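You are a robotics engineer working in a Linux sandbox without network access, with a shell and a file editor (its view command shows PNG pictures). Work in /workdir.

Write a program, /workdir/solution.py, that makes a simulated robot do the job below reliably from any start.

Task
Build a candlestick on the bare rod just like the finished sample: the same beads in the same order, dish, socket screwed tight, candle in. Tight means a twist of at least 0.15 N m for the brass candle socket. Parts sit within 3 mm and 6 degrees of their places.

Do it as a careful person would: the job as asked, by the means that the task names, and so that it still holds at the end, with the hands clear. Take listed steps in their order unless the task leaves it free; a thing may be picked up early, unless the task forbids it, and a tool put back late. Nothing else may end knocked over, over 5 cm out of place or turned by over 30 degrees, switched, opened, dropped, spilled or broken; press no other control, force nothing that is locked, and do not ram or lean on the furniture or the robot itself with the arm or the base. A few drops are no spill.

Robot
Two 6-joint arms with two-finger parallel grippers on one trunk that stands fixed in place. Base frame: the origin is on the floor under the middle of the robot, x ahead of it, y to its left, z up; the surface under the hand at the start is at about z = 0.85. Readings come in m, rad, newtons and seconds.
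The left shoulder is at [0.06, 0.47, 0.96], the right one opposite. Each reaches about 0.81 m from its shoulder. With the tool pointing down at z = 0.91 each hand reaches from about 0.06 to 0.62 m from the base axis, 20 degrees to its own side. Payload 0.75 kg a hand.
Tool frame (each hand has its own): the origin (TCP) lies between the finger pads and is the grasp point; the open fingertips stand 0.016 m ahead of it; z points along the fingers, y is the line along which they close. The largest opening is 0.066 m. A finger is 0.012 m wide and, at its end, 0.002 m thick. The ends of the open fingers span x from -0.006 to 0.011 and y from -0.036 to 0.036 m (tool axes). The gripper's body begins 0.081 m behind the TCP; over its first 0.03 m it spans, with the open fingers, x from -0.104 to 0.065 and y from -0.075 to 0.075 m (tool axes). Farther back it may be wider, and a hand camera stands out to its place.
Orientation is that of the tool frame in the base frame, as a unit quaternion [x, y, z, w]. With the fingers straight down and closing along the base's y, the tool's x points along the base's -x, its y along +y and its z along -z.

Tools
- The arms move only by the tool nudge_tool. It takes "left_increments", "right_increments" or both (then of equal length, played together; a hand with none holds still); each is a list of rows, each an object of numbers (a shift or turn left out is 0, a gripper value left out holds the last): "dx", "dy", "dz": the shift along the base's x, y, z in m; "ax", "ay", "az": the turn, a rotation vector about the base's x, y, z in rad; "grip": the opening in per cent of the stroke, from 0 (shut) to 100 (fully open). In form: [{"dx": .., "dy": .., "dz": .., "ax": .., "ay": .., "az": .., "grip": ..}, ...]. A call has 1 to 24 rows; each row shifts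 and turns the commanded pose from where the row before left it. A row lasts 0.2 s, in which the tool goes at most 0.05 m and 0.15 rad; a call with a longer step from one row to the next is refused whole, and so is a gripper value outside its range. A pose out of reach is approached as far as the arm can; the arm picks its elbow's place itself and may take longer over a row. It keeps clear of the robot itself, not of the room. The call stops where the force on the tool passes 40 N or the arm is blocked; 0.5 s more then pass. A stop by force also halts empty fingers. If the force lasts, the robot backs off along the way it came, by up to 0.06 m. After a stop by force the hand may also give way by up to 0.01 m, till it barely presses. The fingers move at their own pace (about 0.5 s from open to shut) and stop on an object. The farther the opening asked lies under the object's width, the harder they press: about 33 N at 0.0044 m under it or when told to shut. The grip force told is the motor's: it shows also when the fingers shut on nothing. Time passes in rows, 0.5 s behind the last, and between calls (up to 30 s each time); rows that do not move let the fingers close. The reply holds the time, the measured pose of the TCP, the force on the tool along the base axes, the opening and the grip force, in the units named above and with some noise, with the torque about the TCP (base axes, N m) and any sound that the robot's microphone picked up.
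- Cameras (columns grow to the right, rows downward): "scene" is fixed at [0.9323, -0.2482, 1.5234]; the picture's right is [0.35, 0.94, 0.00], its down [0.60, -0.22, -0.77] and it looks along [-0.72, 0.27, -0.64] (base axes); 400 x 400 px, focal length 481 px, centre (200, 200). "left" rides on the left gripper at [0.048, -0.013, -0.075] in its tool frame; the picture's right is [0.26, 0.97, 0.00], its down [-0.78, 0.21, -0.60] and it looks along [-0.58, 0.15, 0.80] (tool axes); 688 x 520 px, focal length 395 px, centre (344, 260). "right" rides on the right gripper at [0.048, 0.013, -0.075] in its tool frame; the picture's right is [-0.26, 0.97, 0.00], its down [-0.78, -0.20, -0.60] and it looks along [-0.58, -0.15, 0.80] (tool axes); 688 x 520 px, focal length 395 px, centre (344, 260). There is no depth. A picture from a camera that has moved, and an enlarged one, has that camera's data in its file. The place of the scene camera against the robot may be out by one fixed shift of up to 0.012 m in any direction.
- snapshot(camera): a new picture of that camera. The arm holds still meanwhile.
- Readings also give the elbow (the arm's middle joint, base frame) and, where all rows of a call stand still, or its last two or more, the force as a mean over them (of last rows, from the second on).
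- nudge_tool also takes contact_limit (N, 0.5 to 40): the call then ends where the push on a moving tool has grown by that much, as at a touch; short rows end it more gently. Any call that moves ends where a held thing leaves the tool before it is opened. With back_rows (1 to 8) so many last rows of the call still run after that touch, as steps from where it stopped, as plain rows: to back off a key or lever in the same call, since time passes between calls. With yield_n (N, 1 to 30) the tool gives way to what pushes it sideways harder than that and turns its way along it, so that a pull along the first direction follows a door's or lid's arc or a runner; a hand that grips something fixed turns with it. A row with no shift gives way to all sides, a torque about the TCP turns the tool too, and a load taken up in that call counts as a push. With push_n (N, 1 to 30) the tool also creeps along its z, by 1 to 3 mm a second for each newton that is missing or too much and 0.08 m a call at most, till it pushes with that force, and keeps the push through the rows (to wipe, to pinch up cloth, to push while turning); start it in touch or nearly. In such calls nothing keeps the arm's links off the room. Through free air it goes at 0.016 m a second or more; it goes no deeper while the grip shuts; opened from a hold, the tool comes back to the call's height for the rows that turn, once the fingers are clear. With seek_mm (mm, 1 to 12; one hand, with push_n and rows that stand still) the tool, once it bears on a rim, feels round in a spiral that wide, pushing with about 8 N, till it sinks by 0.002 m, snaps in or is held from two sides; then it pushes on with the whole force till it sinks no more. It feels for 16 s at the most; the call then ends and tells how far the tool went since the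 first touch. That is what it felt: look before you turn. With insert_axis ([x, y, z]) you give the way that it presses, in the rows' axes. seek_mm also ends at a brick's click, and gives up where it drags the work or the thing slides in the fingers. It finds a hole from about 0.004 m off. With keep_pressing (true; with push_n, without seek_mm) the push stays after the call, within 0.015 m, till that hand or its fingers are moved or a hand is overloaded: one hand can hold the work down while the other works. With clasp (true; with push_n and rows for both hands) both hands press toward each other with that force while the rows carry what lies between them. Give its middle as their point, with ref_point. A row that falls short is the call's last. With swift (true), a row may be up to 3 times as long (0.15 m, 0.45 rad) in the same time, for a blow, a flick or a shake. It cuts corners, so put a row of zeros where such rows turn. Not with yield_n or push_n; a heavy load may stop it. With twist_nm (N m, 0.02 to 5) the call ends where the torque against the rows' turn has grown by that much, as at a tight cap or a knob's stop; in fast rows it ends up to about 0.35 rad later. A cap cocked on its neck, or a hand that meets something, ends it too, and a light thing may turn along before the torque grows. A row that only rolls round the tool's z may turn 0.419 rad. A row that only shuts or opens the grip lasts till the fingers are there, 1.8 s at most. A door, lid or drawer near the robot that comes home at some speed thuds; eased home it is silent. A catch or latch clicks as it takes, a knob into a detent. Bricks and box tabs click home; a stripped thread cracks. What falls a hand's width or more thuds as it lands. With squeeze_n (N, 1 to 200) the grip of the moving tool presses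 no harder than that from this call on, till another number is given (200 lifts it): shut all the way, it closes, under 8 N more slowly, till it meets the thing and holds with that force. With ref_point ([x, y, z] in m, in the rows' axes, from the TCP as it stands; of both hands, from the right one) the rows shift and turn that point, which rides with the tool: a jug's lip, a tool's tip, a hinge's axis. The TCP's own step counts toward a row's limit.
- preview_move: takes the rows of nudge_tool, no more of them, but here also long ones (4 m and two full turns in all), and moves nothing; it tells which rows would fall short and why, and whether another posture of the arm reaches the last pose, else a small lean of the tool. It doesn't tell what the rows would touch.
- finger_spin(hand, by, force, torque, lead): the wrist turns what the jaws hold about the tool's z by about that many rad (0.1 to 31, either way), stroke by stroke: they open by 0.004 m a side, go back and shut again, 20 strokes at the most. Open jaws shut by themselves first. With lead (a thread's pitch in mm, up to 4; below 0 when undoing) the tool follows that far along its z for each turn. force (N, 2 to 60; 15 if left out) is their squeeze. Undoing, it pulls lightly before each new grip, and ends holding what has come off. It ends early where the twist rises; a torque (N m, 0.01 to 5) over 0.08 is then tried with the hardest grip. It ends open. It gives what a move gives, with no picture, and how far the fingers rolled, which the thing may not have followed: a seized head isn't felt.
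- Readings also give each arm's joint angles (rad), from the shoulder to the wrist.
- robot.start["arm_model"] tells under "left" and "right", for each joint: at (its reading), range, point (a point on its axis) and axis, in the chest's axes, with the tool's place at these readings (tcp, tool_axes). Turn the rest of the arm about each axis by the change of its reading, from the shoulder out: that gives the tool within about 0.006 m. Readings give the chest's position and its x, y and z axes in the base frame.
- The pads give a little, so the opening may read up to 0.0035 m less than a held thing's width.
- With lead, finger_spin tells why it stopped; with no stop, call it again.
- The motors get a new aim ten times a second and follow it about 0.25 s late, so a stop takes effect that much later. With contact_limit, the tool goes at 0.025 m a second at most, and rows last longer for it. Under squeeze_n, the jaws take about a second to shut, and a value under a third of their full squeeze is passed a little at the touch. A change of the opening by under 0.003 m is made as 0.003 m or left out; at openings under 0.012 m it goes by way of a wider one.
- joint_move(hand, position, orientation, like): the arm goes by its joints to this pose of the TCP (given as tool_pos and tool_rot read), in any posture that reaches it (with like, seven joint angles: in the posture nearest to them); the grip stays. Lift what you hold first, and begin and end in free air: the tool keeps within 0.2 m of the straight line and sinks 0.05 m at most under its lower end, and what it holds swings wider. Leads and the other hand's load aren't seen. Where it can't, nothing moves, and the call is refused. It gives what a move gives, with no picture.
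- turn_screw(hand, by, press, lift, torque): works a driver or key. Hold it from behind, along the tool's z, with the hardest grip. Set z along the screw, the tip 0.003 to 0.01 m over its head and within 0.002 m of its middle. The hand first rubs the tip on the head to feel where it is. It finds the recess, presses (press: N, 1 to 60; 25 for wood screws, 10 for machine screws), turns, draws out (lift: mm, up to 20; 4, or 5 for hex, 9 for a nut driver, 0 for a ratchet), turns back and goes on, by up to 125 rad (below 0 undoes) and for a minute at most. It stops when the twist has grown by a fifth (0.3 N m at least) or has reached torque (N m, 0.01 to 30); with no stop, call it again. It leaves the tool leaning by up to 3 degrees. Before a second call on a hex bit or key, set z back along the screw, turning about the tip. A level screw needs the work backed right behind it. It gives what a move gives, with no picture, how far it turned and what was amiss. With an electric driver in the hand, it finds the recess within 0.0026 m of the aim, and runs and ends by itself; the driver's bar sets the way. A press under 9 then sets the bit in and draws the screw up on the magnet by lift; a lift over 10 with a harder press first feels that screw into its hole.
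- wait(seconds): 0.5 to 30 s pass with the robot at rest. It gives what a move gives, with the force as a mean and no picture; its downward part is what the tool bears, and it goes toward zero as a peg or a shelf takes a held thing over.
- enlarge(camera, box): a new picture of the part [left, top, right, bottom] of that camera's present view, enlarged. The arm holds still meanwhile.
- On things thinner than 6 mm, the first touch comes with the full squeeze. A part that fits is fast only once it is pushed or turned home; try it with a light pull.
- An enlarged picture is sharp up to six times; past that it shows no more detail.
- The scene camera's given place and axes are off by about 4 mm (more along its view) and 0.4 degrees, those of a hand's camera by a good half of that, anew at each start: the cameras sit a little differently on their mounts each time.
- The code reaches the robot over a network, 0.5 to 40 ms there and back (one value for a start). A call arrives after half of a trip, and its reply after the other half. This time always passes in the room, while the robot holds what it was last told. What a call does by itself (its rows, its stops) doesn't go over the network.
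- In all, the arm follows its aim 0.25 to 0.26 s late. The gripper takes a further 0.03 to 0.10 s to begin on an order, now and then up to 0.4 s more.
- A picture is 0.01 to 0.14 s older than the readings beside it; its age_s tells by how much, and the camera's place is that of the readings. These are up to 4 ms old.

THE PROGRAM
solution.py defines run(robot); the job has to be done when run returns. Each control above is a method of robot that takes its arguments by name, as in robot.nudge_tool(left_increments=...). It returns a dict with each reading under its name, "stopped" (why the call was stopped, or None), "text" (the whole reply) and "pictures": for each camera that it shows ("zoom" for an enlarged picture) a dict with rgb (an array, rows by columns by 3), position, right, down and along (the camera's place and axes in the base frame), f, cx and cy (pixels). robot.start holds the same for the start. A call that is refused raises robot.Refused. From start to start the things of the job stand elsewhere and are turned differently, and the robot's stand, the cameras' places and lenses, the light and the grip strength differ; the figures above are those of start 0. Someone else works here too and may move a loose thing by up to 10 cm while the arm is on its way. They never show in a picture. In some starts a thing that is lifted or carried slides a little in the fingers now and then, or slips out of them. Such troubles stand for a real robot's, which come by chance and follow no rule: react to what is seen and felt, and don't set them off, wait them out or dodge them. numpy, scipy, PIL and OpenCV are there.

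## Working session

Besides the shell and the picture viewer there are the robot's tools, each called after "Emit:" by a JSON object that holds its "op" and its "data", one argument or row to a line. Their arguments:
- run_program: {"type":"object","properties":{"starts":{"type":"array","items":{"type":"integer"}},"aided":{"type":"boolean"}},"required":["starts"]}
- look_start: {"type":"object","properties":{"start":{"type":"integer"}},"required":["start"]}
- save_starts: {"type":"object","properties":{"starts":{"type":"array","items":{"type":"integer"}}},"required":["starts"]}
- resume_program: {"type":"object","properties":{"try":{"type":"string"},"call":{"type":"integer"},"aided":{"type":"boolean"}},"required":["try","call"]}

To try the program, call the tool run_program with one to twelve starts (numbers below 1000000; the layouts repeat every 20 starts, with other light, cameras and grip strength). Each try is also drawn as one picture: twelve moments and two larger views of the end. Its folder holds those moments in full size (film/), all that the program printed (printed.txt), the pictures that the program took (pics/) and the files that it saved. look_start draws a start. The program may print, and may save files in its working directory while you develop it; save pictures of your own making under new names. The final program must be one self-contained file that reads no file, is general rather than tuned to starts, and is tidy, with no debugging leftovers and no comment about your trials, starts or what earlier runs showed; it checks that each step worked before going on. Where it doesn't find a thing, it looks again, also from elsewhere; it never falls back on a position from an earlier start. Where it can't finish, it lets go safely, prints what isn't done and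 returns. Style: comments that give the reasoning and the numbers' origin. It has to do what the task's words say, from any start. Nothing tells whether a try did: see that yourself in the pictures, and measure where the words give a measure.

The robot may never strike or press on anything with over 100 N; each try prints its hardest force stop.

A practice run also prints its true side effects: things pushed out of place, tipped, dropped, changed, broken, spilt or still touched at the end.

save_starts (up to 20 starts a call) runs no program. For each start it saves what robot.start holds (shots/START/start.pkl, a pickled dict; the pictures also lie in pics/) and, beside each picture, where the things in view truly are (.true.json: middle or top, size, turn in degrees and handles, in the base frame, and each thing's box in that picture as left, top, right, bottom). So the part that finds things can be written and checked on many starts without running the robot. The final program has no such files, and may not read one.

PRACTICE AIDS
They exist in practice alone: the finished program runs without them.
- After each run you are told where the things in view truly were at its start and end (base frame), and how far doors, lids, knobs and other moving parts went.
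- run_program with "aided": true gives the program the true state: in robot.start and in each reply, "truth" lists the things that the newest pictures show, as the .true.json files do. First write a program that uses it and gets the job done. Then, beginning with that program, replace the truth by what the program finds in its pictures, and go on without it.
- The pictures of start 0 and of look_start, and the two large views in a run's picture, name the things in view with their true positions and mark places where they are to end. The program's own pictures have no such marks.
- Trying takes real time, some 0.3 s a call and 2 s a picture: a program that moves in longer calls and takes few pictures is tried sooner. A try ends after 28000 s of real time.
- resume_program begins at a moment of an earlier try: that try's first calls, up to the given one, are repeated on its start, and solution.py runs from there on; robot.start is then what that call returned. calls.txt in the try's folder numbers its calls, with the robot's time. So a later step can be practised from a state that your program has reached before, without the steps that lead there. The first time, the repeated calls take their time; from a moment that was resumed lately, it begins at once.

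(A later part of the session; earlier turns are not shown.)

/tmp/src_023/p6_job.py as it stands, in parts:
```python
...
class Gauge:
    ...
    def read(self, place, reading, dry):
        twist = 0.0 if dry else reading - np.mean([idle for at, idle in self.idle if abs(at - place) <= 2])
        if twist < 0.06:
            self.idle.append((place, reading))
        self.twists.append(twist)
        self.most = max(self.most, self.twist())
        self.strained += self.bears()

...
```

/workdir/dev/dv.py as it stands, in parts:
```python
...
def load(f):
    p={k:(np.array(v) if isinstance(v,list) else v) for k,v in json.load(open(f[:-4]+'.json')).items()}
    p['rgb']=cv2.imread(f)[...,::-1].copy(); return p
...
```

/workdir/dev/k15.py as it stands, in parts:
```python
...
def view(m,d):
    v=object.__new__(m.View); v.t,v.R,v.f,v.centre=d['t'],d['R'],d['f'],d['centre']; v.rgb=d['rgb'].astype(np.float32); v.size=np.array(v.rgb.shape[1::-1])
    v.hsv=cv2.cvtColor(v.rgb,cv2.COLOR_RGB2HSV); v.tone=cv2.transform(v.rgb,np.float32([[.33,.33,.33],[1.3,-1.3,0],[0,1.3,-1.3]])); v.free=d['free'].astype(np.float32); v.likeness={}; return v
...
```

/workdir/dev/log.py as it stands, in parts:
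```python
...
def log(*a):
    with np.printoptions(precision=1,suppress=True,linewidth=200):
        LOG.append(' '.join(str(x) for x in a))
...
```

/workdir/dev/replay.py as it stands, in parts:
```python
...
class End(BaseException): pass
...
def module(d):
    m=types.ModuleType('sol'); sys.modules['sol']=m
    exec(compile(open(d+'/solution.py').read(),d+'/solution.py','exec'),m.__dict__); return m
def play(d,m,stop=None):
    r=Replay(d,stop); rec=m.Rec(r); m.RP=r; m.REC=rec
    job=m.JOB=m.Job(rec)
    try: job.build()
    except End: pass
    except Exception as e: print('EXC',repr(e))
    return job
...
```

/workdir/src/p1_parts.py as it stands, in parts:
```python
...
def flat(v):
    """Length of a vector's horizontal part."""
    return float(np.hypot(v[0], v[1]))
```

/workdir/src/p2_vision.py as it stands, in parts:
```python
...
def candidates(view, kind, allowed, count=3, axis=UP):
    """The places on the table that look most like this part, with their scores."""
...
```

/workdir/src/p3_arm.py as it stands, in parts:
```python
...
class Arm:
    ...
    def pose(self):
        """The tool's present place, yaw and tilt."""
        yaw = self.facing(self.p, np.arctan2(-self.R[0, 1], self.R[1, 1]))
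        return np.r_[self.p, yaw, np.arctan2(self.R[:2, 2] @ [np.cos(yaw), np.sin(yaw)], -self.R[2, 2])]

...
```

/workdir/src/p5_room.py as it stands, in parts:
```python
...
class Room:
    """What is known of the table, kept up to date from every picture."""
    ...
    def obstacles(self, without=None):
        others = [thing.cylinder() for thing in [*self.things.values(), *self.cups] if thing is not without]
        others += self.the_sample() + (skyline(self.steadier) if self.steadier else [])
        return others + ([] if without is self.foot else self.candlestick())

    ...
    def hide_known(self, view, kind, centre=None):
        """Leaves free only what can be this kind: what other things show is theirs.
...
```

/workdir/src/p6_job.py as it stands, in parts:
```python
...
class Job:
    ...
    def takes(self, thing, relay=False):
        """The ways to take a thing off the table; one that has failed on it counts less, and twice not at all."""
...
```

View /workdir/runs/044_start74/film.png

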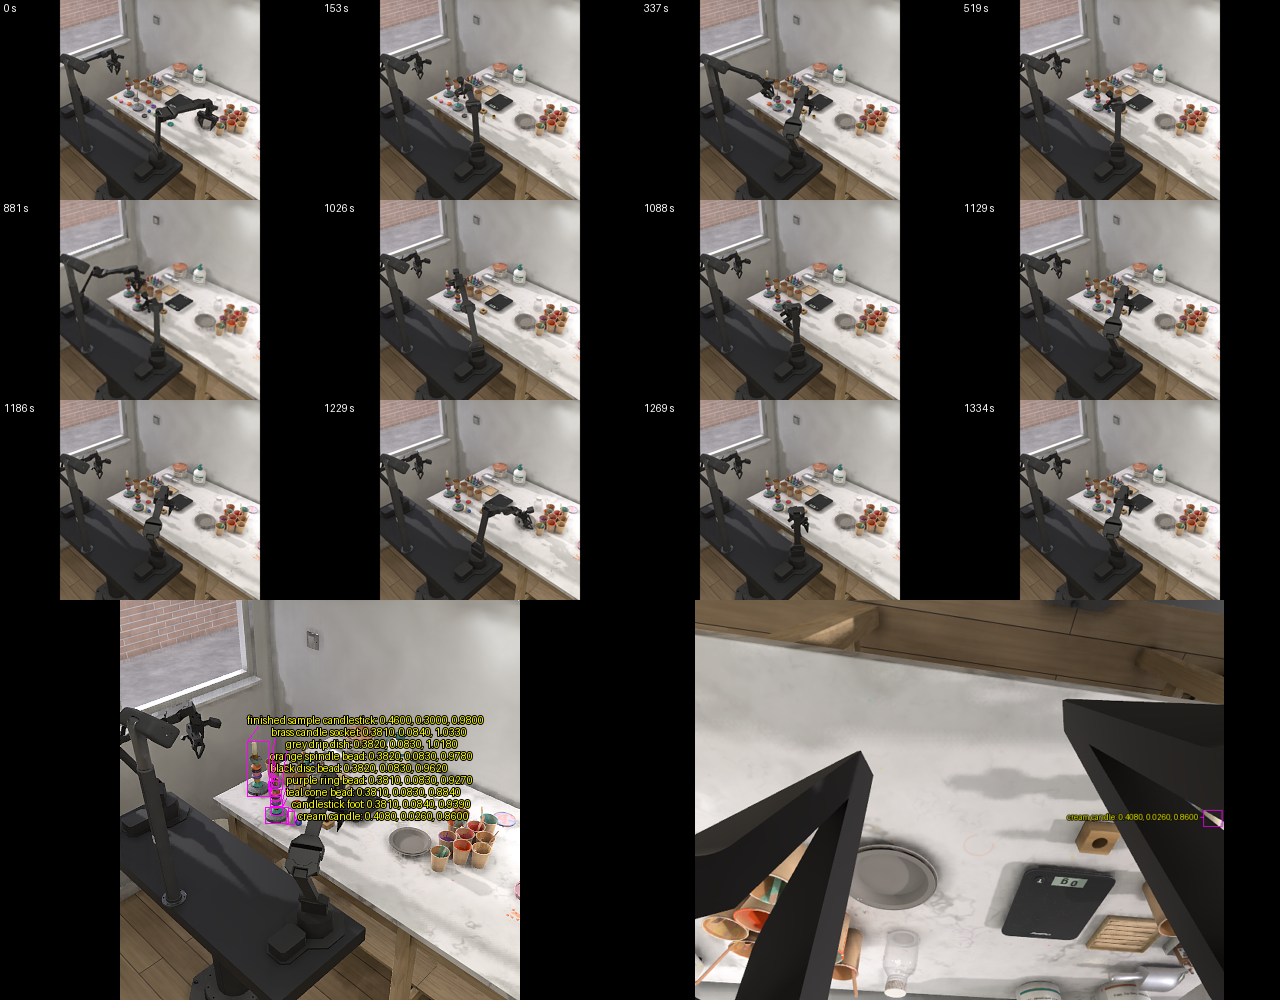

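```bash
cd /workdir && python3 - <<'E'
import pickle,numpy as np
L=pickle.load(open('runs/044_start74/log.pkl','rb'))['log']
for r in L[762:872]:
    t=[x for x in r.get('truth') or [] if 'candle' in x['name'] and 'stick' not in x['name'] and 'block' not in x['name']]
    if r['call'] in('snapshot','enlarge') or 784<r['n']<800: print(r['n'],r['call'][:5],np.round(np.array(r.get('right_tool_pos',[0]))*1e3),np.round(r.get('right_ft_force',0)),[(x['name'].split()[-1],x.get('centre',x.get('middle')),x.get('tilt')) for x in t])
print([x for x in L[780]['truth'] if 'cream' in x['name']])
E
cat src/p4_plan.py | sed -n 1,60p
```

```text
765 snaps [0.] 0 [('candle', [0.4, -0.206, 0.89], 0), ('socket', [0.381, 0.084, 1.033], 0)]
766 snaps [0.] 0 [('candle', [0.4, -0.206, 0.89], 0), ('socket', [0.381, 0.084, 1.033], 0)]
779 snaps [0.] 0 [('candle', [0.383, 0.086, 1.105], 0), ('socket', [0.381, 0.084, 1.033], 0)]
780 enlar [0.] 0 [('candle', [0.383, 0.086, 1.105], 0), ('socket', [0.381, 0.084, 1.033], 0)]
781 snaps [0.] 0 [('candle', [0.383, 0.086, 1.105], 0), ('socket', [0.381, 0.084, 1.033], 0)]
785 snaps [0.] 0 [('candle', [0.33, 0.067, 1.101], 0), ('socket', [0.381, 0.084, 1.033], 0)]
786 enlar [0.] 0 [('candle', [0.33, 0.067, 1.101], 0), ('socket', [0.381, 0.084, 1.033], 0)]
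787 nudge [ 384.   76. 1118.] [-4. -8. -4.] [('candle', [0.382, 0.085, 1.108], 2), ('socket', [0.381, 0.084, 1.033], 0)]
788 nudge [ 386.   75. 1100.] [6. 8. 2.] [('candle', [0.383, 0.084, 1.091], 2), ('socket', [0.381, 0.084, 1.033], 0)]
789 nudge [ 383.   74. 1099.] [ 2.  4. -1.] [('candle', [0.38, 0.083, 1.089], 1), ('socket', [0.381, 0.084, 1.033], 0)]
790 nudge [ 384.   76. 1101.] [4. 9. 2.] [('candle', [0.382, 0.085, 1.091], 2), ('socket', [0.381, 0.084, 1.033], 0)]
791 nudge [ 383.   75. 1098.] [6. 8. 1.] [('candle', [0.381, 0.085, 1.088], 1), ('socket', [0.381, 0.084, 1.033], 0)]
792 nudge [ 384.   74. 1098.] [ 0.  1. -2.] [('candle', [0.382, 0.084, 1.088], 1), ('socket', [0.381, 0.084, 1.033], 0)]
793 nudge [ 385.   74. 1099.] [-1. -2. -2.] [('candle', [0.382, 0.084, 1.089], 1), ('socket', [0.381, 0.084, 1.033], 0)]
794 nudge [ 384.   76. 1101.] [2. 4. 1.] [('candle', [0.382, 0.086, 1.091], 2), ('socket', [0.381, 0.084, 1.033], 0)]
795 nudge [ 386.   77. 1097.] [-0.  0.  4.] [('candle', [0.383, 0.087, 1.087], 2), ('socket', [0.381, 0.084, 1.033], 0)]
796 nudge [ 385.   77. 1097.] [-1. -1.  7.] [('candle', [0.382, 0.086, 1.087], 4), ('socket', [0.381, 0.084, 1.033], 0)]
797 nudge [ 385.   76. 1097.] [-1. -3.  6.] [('candle', [0.382, 0.086, 1.087], 4), ('socket', [0.381, 0.084, 1.033], 0)]
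798 nudge [ 384.   75. 1097.] [-4. -5.  4.] [('candle', [0.381, 0.084, 1.087], 6), ('socket', [0.381, 0.084, 1.033], 0)]
799 nudge [ 384.   76. 1097.] [-1. -2. 10.] [('candle', [0.382, 0.085, 1.087], 7), ('socket', [0.381, 0.085, 1.033], 0)]
808 snaps [0.] 0 [('candle', [0.383, 0.085, 1.102], 5), ('socket', [0.381, 0.084, 1.033], 0)]
809 enlar [0.] 0 [('candle', [0.383, 0.085, 1.102], 5), ('socket', [0.381, 0.084, 1.033], 0)]
810 snaps [0.] 0 [('candle', [0.383, 0.085, 1.102], 5), ('socket', [0.381, 0.084, 1.033], 0)]
813 snaps [0.] 0 [('candle', [0.332, 0.065, 1.103], 3), ('socket', [0.381, 0.084, 1.033], 0)]
814 enlar [0.] 0 [('candle', [0.332, 0.065, 1.103], 3), ('socket', [0.381, 0.084, 1.033], 0)]
828 snaps [0.] 0 [('candle', [0.381, 0.084, 1.105], 8), ('socket', [0.381, 0.084, 1.033], 0)]
829 enlar [0.] 0 [('candle', [0.382, 0.084, 1.105], 8), ('socket', [0.381, 0.084, 1.033], 0)]
830 snaps [0.] 0 [('candle', [0.382, 0.084, 1.105], 8), ('socket', [0.381, 0.084, 1.033], 0)]
835 snaps [0.] 0 [('candle', [0.332, 0.066, 1.106], 2), ('socket', [0.381, 0.084, 1.033], 0)]
836 enlar [0.] 0 [('candle', [0.332, 0.066, 1.106], 2), ('socket', [0.381, 0.084, 1.033], 0)]
846 snaps [0.] 0 [('candle', [0.388, 0.096, 1.058], 94), ('socket', [0.381, 0.084, 1.033], 0)]
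849 snaps [0.] 0 [('candle', [0.375, 0.074, 1.074], 100), ('socket', [0.381, 0.084, 1.033], 0)]
852 snaps [0.] 0 [('candle', [0.37, 0.066, 1.069], 94), ('socket', [0.381, 0.084, 1.033], 0)]
855 snaps [0.] 0 [('candle', [0.43, 0.011, 0.94], 90), ('socket', [0.381, 0.084, 1.033], 0)]
864 snaps [0.] 0 [('candle', [0.408, 0.026, 0.86], 90), ('socket', [0.381, 0.084, 1.033], 0)]
865 snaps [0.] 0 [('candle', [0.408, 0.026, 0.86], 90), ('socket', [0.381, 0.084, 1.033], 0)]
868 snaps [0.] 0 [('candle', [0.408, 0.026, 0.86], 90), ('socket', [0.381, 0.084, 1.033], 0)]
869 enlar [0.] 0 [('candle', [0.408, 0.026, 0.86], 90), ('socket', [0.381, 0.084, 1.033], 0)]
870 snaps [0.] 0 [('candle', [0.408, 0.026, 0.86], 90), ('socket', [0.381, 0.084, 1.033], 0)]
871 snaps [0.] 0 [('candle', [0.408, 0.026, 0.86], 90), ('socket', [0.381, 0.084, 1.033], 0)]
872 enlar [0.] 0 [('candle', [0.408, 0.026, 0.86], 90), ('socket', [0.381, 0.084, 1.033], 0)]
[{'name': 'cream candle', 'centre': [0.383, 0.086, 1.105], 'size': [0.021, 0.021, 0.08], 'yaw': 12.0, 'tilt': 0, 'foot_top_z': [1.065, 1.145]}]
# ----------------------------------------------------------------------------------------
# Keeping clear: the room is a list of upright cylinders (x, y, radius, top), the hand a
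# cloud of points, the arm's links a row of balls. A pose is (x, y, z, yaw, tilt).
# ----------------------------------------------------------------------------------------

LINK_RADIUS = 0.045
RANDOM = np.random.default_rng(0)       # for trial ways, so that a second search tries new ones


def hand_points(width):
    """Points over the gripper's surface, some 12 mm apart (tool frame), by its described sizes."""
    points = [grid(np.linspace(-0.036, 0.036, 6), np.linspace(-0.075, 0.075, 11), (-0.081, -0.11)),     # rail
              grid((-0.104, -0.084, -0.064), (-0.025, 0, 0.025), (-0.081, -0.11, -0.14)),               # block
              grid((0.042, 0.065), (-0.025, 0, 0.025), (-0.068, -0.095))]                               # camera
    for body in finger_bodies(width)[::2]:
        for s in (0, 0.15, 0.3, 0.5, 0.75, 1, 1.25):
            corners = body[:4] + s * (body[4:] - body[:4])
            points += [corners, (corners[:2] + corners[2:]) / 2]
    for body in finger_bodies(width)[1::2]:
        points.append(body[4:])
    return np.vstack(points)


def cloud_of(arm, width=None):
    """The hand's points with those of its load."""
    points = hand_points(arm.width if width is None else width)
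    return points if arm.load is None else np.vstack([points, arm.load.points()])


def gap_to(points, cylinders):
    """Distance from each set of points (n x m x 3) to the nearest cylinder."""
    if not len(cylinders):
        return np.full(len(points), 1.0)
    x, y, radius, top = np.array(cylinders, np.float32).T
    points = points.astype(np.float32)[..., None]
    beside = np.hypot(points[..., 0, :] - x, points[..., 1, :] - y) - radius
    above = points[..., 2, :] - top
    gap = np.hypot(np.maximum(beside, 0), np.maximum(above, 0)) + np.minimum(np.maximum(beside, above), 0)
    return gap.min(axis=(1, 2))


def reach_margin(arm, poses):
    """How much reach each pose leaves (m; below 0 there is none), a joint's last 0.1 rad as 0.01 m."""
    poses = np.atleast_2d(poses)
    q, stretch = arm.joints_for(poses[:, :3], tool_axes(poses[:, 3], poses[:, 4]))
    room = np.minimum(q - arm.limits[:, 0], arm.limits[:, 1] - q)[:, [0, 1, 3, 4, 5]].min(axis=1)
    # The wrist must not come near straight, where its two rolls whirl round.
    return np.min([stretch, 0.1 * room + 0.002, 0.1 * (q[:, 4] - 0.3)], axis=0)


def link_balls(arm, q):
    """The middles of the balls that cover forearm and wrist, for each set of joint angles."""
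    elbow, wrist, tcp = (point[:, None] for point in arm.chain(q)[:3])
    s = np.linspace(0, 1, 7)[:, None]
    return np.concatenate([elbow + s * (wrist - elbow), wrist + s[1:3] * 1.2 * (tcp - wrist)], axis=1)


def clearance(arm, poses, cloud, cylinders):
    """The least distance from hand, load and arm to the things on the table, for each pose."""
    poses = np.atleast_2d(poses)
```

```bash
cd /workdir && cat > dev/ent.py <<'E'
import glob,re,collections,sys
res=collections.defaultdict(list)
for d in sorted(sum((glob.glob('runs/%s_*'%r) for r in sys.argv[1:]),[])):
    try: L=open(d+'/log.txt').read().split('\n')
    except: continue
    kind=None; tries=[]
    for l in L:
        if l.startswith('pick '): kind=l.split()[1]; tries=[]; tilt=l.split()[6]
        if l.startswith('   lined up'): tries.append(0)
        if l.startswith('   enter'): tries[-1]+=1
        if l.startswith('DONE'): res[kind if kind in('candle','socket','dish') else 'bead'].append((tuple(tries),d[5:],tilt))
for k,v in res.items():
    print(k,collections.Counter(t for t,_,_ in v).most_common())
    if k=='candle': print([x for x in v if x[0]!=(1,)])
E
python3 dev/ent.py 038 041 042 043 044; sed -n 60,151p src/p4_plan.py
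```

```text
bead [((2,), 138), ((1,), 128), ((3,), 55), ((4,), 17), ((5,), 4)]
dish [((1,), 22), ((2,), 18), ((3,), 6), ((4,), 1)]
socket [((2,), 17), ((3,), 12), ((1,), 12), ((6, 3), 2), ((4,), 2), ((6, 1), 1), ((5,), 1)]
candle [((1,), 24), ((2,), 12), ((3,), 6), ((4,), 2), ((5,), 1)]
[((2,), '038_start43', '0.60'), ((3,), '038_start50', '0.60'), ((3,), '038_start51', '0.70'), ((2,), '038_start54', '0.80'), ((2,), '038_start55', '0.60'), ((3,), '038_start57', '0.80'), ((4,), '041_start51', '0.70'), ((3,), '041_start57', '0.80'), ((2,), '041_start58', '0.60'), ((2,), '041_start63', '0.60'), ((2,), '042_start18', '0.60'), ((3,), '042_start4', '0.60'), ((2,), '042_start59', '0.60'), ((3,), '043_start68', '0.60'), ((5,), '043_start69', '0.70'), ((2,), '043_start71', '0.70'), ((2,), '043_start73', '0.60'), ((2,), '043_start76', '0.60'), ((4,), '043_start77', '0.80'), ((2,), '044_start83', '0.60'), ((2,), '044_start88', '0.60')]
    poses = np.atleast_2d(poses)
    R = tool_axes(poses[:, 3], poses[:, 4])
    return np.minimum(gap_to(poses[:, None, :3] + cloud @ np.swapaxes(R, 1, 2), cylinders),
                      gap_to(link_balls(arm, arm.joints_for(poses[:, :3], R)[0]), cylinders) - LINK_RADIUS)


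def skyline(arm):
    """The upper side of an arm with a tilted hand, as cylinders for the other arm to keep clear of."""
    points = hand_points(arm.width)
    return ([(x, y, 0.008, z) for x, y, z in arm.p + points[points[:, 0] < -0.03] @ arm.R.T]
            + [(x, y, LINK_RADIUS, z + LINK_RADIUS) for x, y, z in link_balls(arm, arm.q[None])[0]])


def between(corners, step):
    """Poses along the legs between corners, the first left out; a radian counts as 0.25 m."""
    poses = []
    for a, b in zip(corners[:-1], corners[1:]):
        n = int(max(np.linalg.norm((b - a)[:3]), 0.25 * np.linalg.norm((b - a)[3:])) / step) + 1
        poses.append(a + np.arange(1, n + 1)[:, None] / n * (b - a))
    return np.vstack(poses)


def find_way(arm, start, goal, cloud, cylinders, floor, least):
    """The corners of a way that rises to `floor`, crosses and comes down with `least` room; or None."""
    ends = np.array([start, goal])
    end_gaps = clearance(arm, ends, cloud, cylinders)
    end_reach = reach_margin(arm, ends).min()

    def room_on(corners):
        poses = between(corners, 0.012)
        if reach_margin(arm, poses).min() < min(0.008, end_reach - 0.002):
            return 0
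        # An end may lie near a thing; from there the room only has to grow with the distance.
        away = np.linalg.norm(poses[:, None, :3] - ends[:, :3], axis=2)
        funnel = (end_gaps - 0.002 + 0.2 * np.maximum(away - 0.012, 0)).min(axis=1)
        gaps = clearance(arm, poses, cloud, cylinders)
        return gaps[gaps < funnel].min(initial=1)

    def length(way):
        return np.linalg.norm(np.diff(way, axis=0) * [1, 1, 1, 0.1, 0.1], axis=1).sum() + 0.02 * len(way)

    def roomiest(ways):
        """The shortest with 25 mm of room, which covers what the arm trails and sags; else the roomiest."""
        best, most = None, least
        for way in sorted(ways, key=length):
            room = room_on(way)
            if room > most:
                best, most = way, room + 0.001
            if room > 0.025:
                break
        return best

    def raised(pose, z, back=0.0):
        return np.r_[pose[:2] + back * unit((arm.shoulder - pose[:3])[:2]), max(z, pose[2]), pose[3:]]

    def way_up(end):
        if end[2] >= floor:
            return [end]
        ways = [[end, raised(end, floor, back)] for back in (0, 0.04, 0.08)]
        for _ in range(150):
            aside = end + RANDOM.normal(size=5) * [0.04, 0.04, 0, 0.2, 0.1] + RANDOM.uniform(0, 0.06) * np.eye(5)[2]
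            ways.append([end, aside, raised(aside, floor, RANDOM.choice([0, 0.05]))])
        return roomiest(ways)

    if np.linalg.norm(goal[:3] - start[:3]) < 0.08 and room_on(ends) > 0.025:
        return [start, goal]
    up, down = way_up(start), way_up(goal)
    if up is None or down is None:
        return None
    a, b = up[-1], down[-1]
    ways = [[a, b]] + [[a, raised(a, z, back), raised(b, z, back), b]
                       for z in floor + np.arange(4) * 0.04 for back in (0, 0.06)]
    for _ in range(200):
        via = raised((a + b) / 2 + RANDOM.normal(size=5) * [0.09, 0.12, 0.06, 0.4, 0.15], floor)
        ways += [[a, via, b], [a, raised(a, via[2], 0.04), via, raised(b, via[2], 0.04), b]]
    over = roomiest(ways)
    return over and up[:-1] + over + down[-2::-1]


def travel(arm, way, step=0.024):
    """Goes along a way by `step` a row, slower into each corner so that the lagging arm doesn't cut it."""
    poses = []
    for a, b in zip(way[:-1], way[1:]):
        leg = between([a, b], step)
        last = leg[-2] if len(leg) > 1 else a
        if np.abs(b - a).max() > 1e-6:
            poses += [leg[:-1], last + np.array([[0.55], [0.87], [1]]) * (b - last)]
    if poses:
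        poses = np.vstack(poses)
        arm.through(poses[:, :3], tool_axes(poses[:, 3], poses[:, 4]))
```

```bash
cd /workdir && cat > dev/k29.py <<'E'
exec(open('/workdir/dev/replay.py').read().split("if __name__")[0])
import io,contextlib
d='/workdir/runs/'+sys.argv[1]; m=module(d)
fp=m.Job.relay
def f(s,kind,at_rod):
    th=s.room.things[kind]
    t=list(s.takes(th,relay=True))
    print(kind,m.RP.i,th.centre*1e3,th.axis*100,th.merit,[(x.arm.name,x.grip,round(x.merit,2),x.pose[3:]) for x in t],file=sys.stderr)
    if not t or m.RP.i>int(sys.argv[2]): print(np.array(s.room.obstacles())*1e3,file=sys.stderr); pickle.dump((th.centre,th.axis,s.room.obstacles(without=th),s.room.ground),open('/tmp/%s.pkl'%sys.argv[1],'wb')); raise End()
    return fp(s,kind,at_rod)
m.Job.relay=f
with contextlib.redirect_stdout(io.StringIO()): job=play(d,m)
E
export OMP_NUM_THREADS=1; (timeout 550 python3 dev/k29.py 044_start79 357 > /tmp/a.txt 2>&1 &) ; timeout 550 python3 dev/k29.py 044_start74 861; cat /tmp/a.txt
```

```text
green 335 [ 460.6 -307.4  865.4] [ 74.6 -46.7  47.4] 0.9227272727272726 [('right', 0.6, np.float64(1.31), array([-0.6, -0.5])), ('right', 0.45, np.float64(1.16), array([-0.6, -0.6])), ('right', 0.7, np.float64(1.21), array([-0.6, -0.4])), ('right', 0.8, np.float64(1.11), array([-0.6, -0.3])), ('right', 1.1, np.float64(0.81), array([-0.6,  0. ])), ('right', 1.25, np.float64(0.66), array([-0.6,  0.2])), ('right', 1.4, np.float64(0.51), array([-0.6,  0.3])), ('right', 1.55, np.float64(0.19), array([-0.6,  0.5])), ('right', 1.9, np.float64(-0.72), array([ 2.6, -0.2])), ('right', 2.2, np.float64(-0.54), array([2.6, 0.1])), ('right', -1.0, np.float64(-0.54), array([2.6, 0.1])), ('right', -1.3, np.float64(-1.31), array([-0.6,  0.8]))]
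green 341 [ 460.4 -308.1  865.5] [-75.9  47.4 -44.7] 0.95 [('right', 0.6, np.float64(1.31), array([-0.6, -0.5])), ('right', 0.45, np.float64(1.16), array([-0.6, -0.7])), ('right', 0.7, np.float64(1.21), array([-0.6, -0.4])), ('right', 0.8, np.float64(1.11), array([-0.6, -0.3])), ('right', 1.1, np.float64(0.81), array([-0.6, -0. ])), ('right', 1.25, np.float64(0.66), array([-0.6,  0.1])), ('right', 1.4, np.float64(0.51), array([-0.6,  0.3])), ('right', 1.55, np.float64(0.36), array([-0.6,  0.4])), ('right', 1.9, np.float64(-0.47), array([ 2.6, -0.1])), ('right', 2.2, np.float64(-0.54), array([2.6, 0.2])), ('right', -1.0, np.float64(-0.54), array([2.6, 0.1])), ('right', -1.3, np.float64(-1.24), array([-0.6,  0.7]))]
green 368 [ 433.8 -266.6  865.4] [ 0.7 88.3 47. ] 0.95 [('right', 1.1, np.float64(0.79), array([1.6, 0. ])), ('right', 1.25, np.float64(0.64), array([1.6, 0.2])), ('right', 1.4, np.float64(0.49), array([1.6, 0.3])), ('right', 1.55, np.float64(0.34), array([1.6, 0.5])), ('right', 1.9, np.float64(-0.01), array([1.6, 0.8])), ('right', 2.2, np.float64(-1.23), array([-1.6,  0.1])), ('right', -1.0, np.float64(-0.96), array([-1.6,  0.1])), ('right', -1.3, np.float64(-0.61), array([1.6, 0.8]))]
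[[ 361.2 -130.    15.5  876.1]
 [ 457.5  -20.2   24.5  865. ]
 [ 379.7 -210.1   10.5  930. ]
 [ 350.  -380.8   13.8  880. ]
 [ 412.3   74.8   27.9  858.2]
 [ 389.5 -203.2   30.   874. ]
 [ 433.8 -266.6   15.5  880.9]
 [ 545.5  235.1   38.5  933. ]
 [ 554.8  -51.    38.5  933. ]
 [ 556.9  139.1   38.5  933. ]
 [ 546.4   43.    38.5  933. ]
 [ 420.   208.6   51.9  874. ]
 [ 420.   208.6   28.  1027.8]
 [ 420.   208.6   14.  1112. ]
 [ 352.2  -31.5   51.9  874. ]
 [ 352.2  -31.5    3.  1027.8]
 [ 352.2  -31.5   25.   988. ]]candle 869 [406.7  20.6 860.4] [-81.6 -57.7   0. ] 0.95 []
[[ 505.3   77.8   24.5  865.1]
 [ 612.7 -617.2   30.   874. ]
 [ 406.7   20.6   40.8  870.9]
 [ 604.1   47.8   38.5  933. ]
 [ 595.1  334.1   38.5  933. ]
 [ 603.2  236.3   38.5  933. ]
 [ 595.3  146.3   38.5  933. ]
 [ 462.6  298.1   51.9  874. ]
 [ 462.6  298.1   28.  1027.8]
 [ 462.6  298.1   14.  1112. ]
 [ 384.2   82.2   51.9  874. ]
 [ 384.2   82.2    3.  1027.8]
 [ 384.2   82.2   25.  1014. ]
 [ 384.2   82.2   27.9 1023. ]
 [ 384.2   82.2   13.8 1059.8]]
```

```bash
cd /workdir && cat > dev/k30.py <<'E'
exec(open('/workdir/dev/replay.py').read().split("if __name__")[0])
import io,contextlib
for run in sys.argv[1:]:
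    d='/workdir/runs/'+run; m=module(d)
    L=pickle.load(open(d+'/log.pkl','rb'))['log']
    T=next(np.array(x['centre']) for r in L for x in r.get('truth') or [] if 'block' in x['name'])
    fc=m.Room.find_cups; out=[]
    def f(s,view):
        fc(s,view)
        c=m.candidates(s.hide_known(view,'block'),'block',m.in_work_area,2)
        out.append(('S' if view.camera is s.scene else 'h')+' '+' '.join('%.2f%s'%(sc,'*' if m.flat(p-T)<.03 else '') for p,sc in c))
    m.Room.find_cups=f
    def ro(s,foot): raise End()
    m.Job.read_order=ro
    with contextlib.redirect_stdout(io.StringIO()): job=play(d,m)
    print(run,' | '.join(out),flush=True)
E
export OMP_NUM_THREADS=1; (timeout 560 python3 dev/k30.py 044_start7{4,8,9} 044_start8{0,1,2,3,4,5,6,7,8} > /tmp/a.txt 2>&1 &) ; timeout 560 python3 dev/k30.py 043_start6{6,7,8,9} 043_start7{0,1,2,3,5,6,7} 042_start59; sleep 10; cat /tmp/a.txt
```

```text
043_start66 S 0.65* 0.51 | h 0.57* 0.26 | h 0.50* 0.29 | h 0.36* 0.30 | h 0.57* | h 0.42* 0.34 | h 0.55* 0.32 | h 0.68* 0.24 | h 0.67* 0.16 | h 0.76* 0.41 | h 0.69* 0.52 | h 0.65* 0.29 | h 0.33 0.20 | S 0.65* 0.48
043_start67 S 0.67* 0.25 | h 0.59* 0.20 | h 0.62* | h 0.25 0.19 | h 0.73* 0.25 | h 0.30* 0.25 | h 0.47* | h 0.61* 0.17 | h 0.67* 0.19 | h 0.71* 0.26 | h 0.74* 0.36 | h 0.69* 0.28 | h 0.28 0.18 | S 0.65* 0.26
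043_start68 S 0.70* 0.17 | h 0.33 0.22 | h 0.27 0.13 | h 0.22 | h 0.15 0.12 | h 0.19 0.16 | h 0.52* 0.21 | h 0.72* 0.40 | h 0.75* 0.22 | h 0.77 0.63* | h 0.68* 0.32 | h  | h 0.76* 0.32 | S 0.71* 0.24
043_start69 S 0.70* | h 0.57* | h 0.25* 0.25 | h 0.61* 0.25 | h 0.71* 0.14 | h 0.49* | h 0.42* | h 0.60* 0.29 | h 0.64* 0.17 | h 0.67* 0.18 | h 0.68* 0.23 | h 0.52* 0.33 | h 0.23 | S 0.67*
043_start70 S 0.70* | h 0.35 0.17 | h 0.62* 0.24 | h 0.62* 0.23 | h 0.69* 0.27 | h 0.21* 0.16* | h 0.43* | h 0.53* 0.21 | h 0.64* 0.17 | h 0.70* 0.38 | h 0.67* 0.15 | h 0.58* | h 0.24* 0.11 | S 0.69*
043_start71 S 0.72* | h 0.46* 0.11 | h 0.63* 0.28 | h 0.71* 0.27 | h 0.33* 0.23 | h 0.31 0.25* | h 0.46* | h 0.81* 0.44 | h 0.66* 0.22 | h 0.73* 0.34 | h 0.73* 0.29 | h 0.61* 0.13 | h 0.13 | S 0.71*
043_start72 S 0.73* 0.14 | h 0.52* 0.16 | h 0.27 0.14 | h 0.68* 0.27 | h 0.63* 0.27 | h 0.48* 0.16 | h 0.14* | h 0.67* 0.16 | h 0.72* 0.23 | h 0.43* 0.21 | h 0.72* 0.32 | h 0.64* 0.26 | h 0.72* 0.32 | S 0.70* 0.14
043_start73 S 0.71* 0.10 | h 0.31 0.21 | h 0.62* 0.20 | h 0.21 0.16* | h 0.66* 0.28 | h  | h 0.52* 0.24 | h 0.47* | h 0.67* 0.19 | h 0.75* 0.17 | h 0.64* 0.24 | h 0.75* 0.18 | h 0.71* 0.15 | S 0.69*
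043_start75 S 0.76* | h 0.27 0.23 | h 0.29 | h 0.40* | h 0.59* 0.10 | h 0.44* | h 0.18 | h 0.73* 0.14 | h 0.71* 0.21 | h 0.73* 0.42 | h 0.84* 0.24 | h 0.75* 0.16 | h 0.70* 0.17 | S 0.72*
043_start76 S 0.63* 0.25 | h 0.43 0.35 | h 0.59* 0.11 | h 0.57* 0.16 | h 0.68* 0.22 | h 0.34* 0.29 | h 0.18 0.10 | h 0.78* 0.29 | h 0.75* 0.43 | h 0.65* 0.33 | h 0.76* 0.33 | h 0.87* 0.26 | h  | S 0.62* 0.20
043_start77 S 0.69* 0.17 | h 0.16 0.15 | h 0.59* | h 0.65* 0.27 | h 0.73* 0.23 | h 0.51* 0.27 | h 0.44* | h 0.68* 0.29 | h 0.67* 0.22 | h 0.41* 0.15 | h 0.71* 0.26 | h 0.59* 0.12 | h 0.77* 0.27 | S 0.66* 0.20
042_start59 S 0.57* 0.42 | h 0.39* 0.16 | h 0.56* 0.14 | h 0.50* 0.22 | h 0.32* 0.18 | h 0.35* 0.27 | h 0.27* | h 0.70* 0.27 | h 0.33 0.30* | h 0.59* 0.28 | h 0.67* 0.34 | h 0.59* 0.37 | h 0.77* 0.24 | S 0.60* 0.43
044_start74 S 0.35 0.24 | h 0.27* 0.25 | h 0.56* 0.38 | h 0.21 | h 0.21 0.16 | h 0.57* 0.21 | h 0.62* 0.15 | h 0.69* 0.31 | h 0.57* 0.24 | h 0.66* 0.34 | h 0.68* 0.18 | h  | h  | S 0.35 0.24
044_start78 S 0.69* | h 0.30 0.21 | h 0.58* | h 0.45* 0.14 | h 0.82* 0.20 | h 0.38* 0.27 | h 0.43* | h 0.63* 0.15 | h 0.66* 0.36 | h 0.54* 0.24 | h 0.74* 0.30 | h 0.68* 0.26 | h 0.65* 0.20 | S 0.68*
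044_start79 S 0.64* | h 0.35* 0.18 | h 0.42* 0.19 | h 0.33 0.18 | h 0.43* 0.21 | h 0.47* | h 0.26* | h 0.64* 0.45 | h 0.64* 0.31 | h 0.57* 0.14 | h 0.58* 0.33 | h 0.44 0.43* | h 0.66* 0.26 | S 0.63*
044_start80 S 0.70* 0.17 | h 0.11 0.11 | h 0.47* 0.19 | h 0.66* 0.26 | h 0.68* 0.20 | h  | h 0.44* | h 0.62* 0.10 | h 0.71* 0.20 | h 0.12 | h 0.79* 0.27 | h 0.64* 0.36 | h 0.74* 0.35 | S 0.69* 0.18
044_start81 S 0.68* | h 0.54* | h 0.61* 0.17 | h 0.62* 0.16 | h 0.58* 0.15 | h 0.30* 0.12 | h 0.40* | h 0.77* 0.14 | h 0.68* 0.21 | h 0.60* 0.22 | h 0.70* 0.40 | h 0.60* 0.12 | h 0.42* 0.33 | S 0.67*
044_start82 S 0.66* | h 0.71 0.42 | h 0.59* 0.22 | h 0.65* 0.19 | h 0.70* 0.25 | h 0.13* | h 0.57* | h 0.65* 0.18 | h 0.55* 0.22 | h 0.76* 0.48 | h 0.69* 0.34 | h 0.62* 0.16 | h 0.30* 0.23 | S 0.64* 0.10
044_start83 S 0.69* 0.49 | h 0.41 0.27 | h 0.19* | h  | h 0.61* 0.25 | h 0.22 0.16 | h 0.51* | h 0.66* 0.33 | h 0.68* 0.42 | h 0.62* 0.43 | h 0.82* 0.36 | h 0.77* 0.36 | h  | S 0.69* 0.47
044_start84 S 0.70* 0.12 | h 0.30 0.14 | h  | h 0.69* 0.20 | h 0.71* 0.22 | h 0.46* | h 0.29* | h 0.65* 0.39 | h 0.66* 0.24 | h 0.73* 0.15 | h 0.63* 0.30 | h 0.57* 0.23 | h 0.66* 0.25 | S 0.69* 0.12
044_start85 S 0.67* | h 0.50* 0.22 | h 0.38* | h  | h 0.62* 0.25 | h 0.25 | h 0.46* | h 0.71* 0.21 | h 0.87* 0.41 | h 0.76* 0.45 | h 0.81* 0.33 | h 0.68* 0.14 | h 0.72* 0.33 | S 0.66*
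044_start86 S 0.70* 0.55 | h 0.62* 0.36 | h 0.64* 0.10 | h 0.29 0.21 | h 0.25 0.22 | h 0.56 0.43* | h 0.31 0.28 | h 0.67* 0.33 | h 0.74* 0.17 | h 0.79* 0.45 | h 0.83* 0.31 | h 0.67* 0.38 | h  | S 0.70* 0.55
044_start87 S 0.75* | h 0.36* 0.28 | h 0.62* | h 0.26 0.15 | h 0.66* 0.25 | h 0.35* 0.16 | h 0.47* | h 0.64* 0.19 | h 0.62* 0.28 | h 0.56* 0.21 | h 0.79* 0.32 | h 0.69* 0.31 | h 0.22 0.22 | S 0.69*
044_start88 S 0.72* | h 0.23 0.21 | h 0.61* | h 0.54* 0.13 | h 0.17 | h 0.24 0.15 | h 0.50* 0.19 | h 0.69* 0.47 | h 0.64* 0.36 | h 0.73* 0.46 | h 0.70* 0.29 | h  | h 0.74* 0.39 | S 0.69*
```

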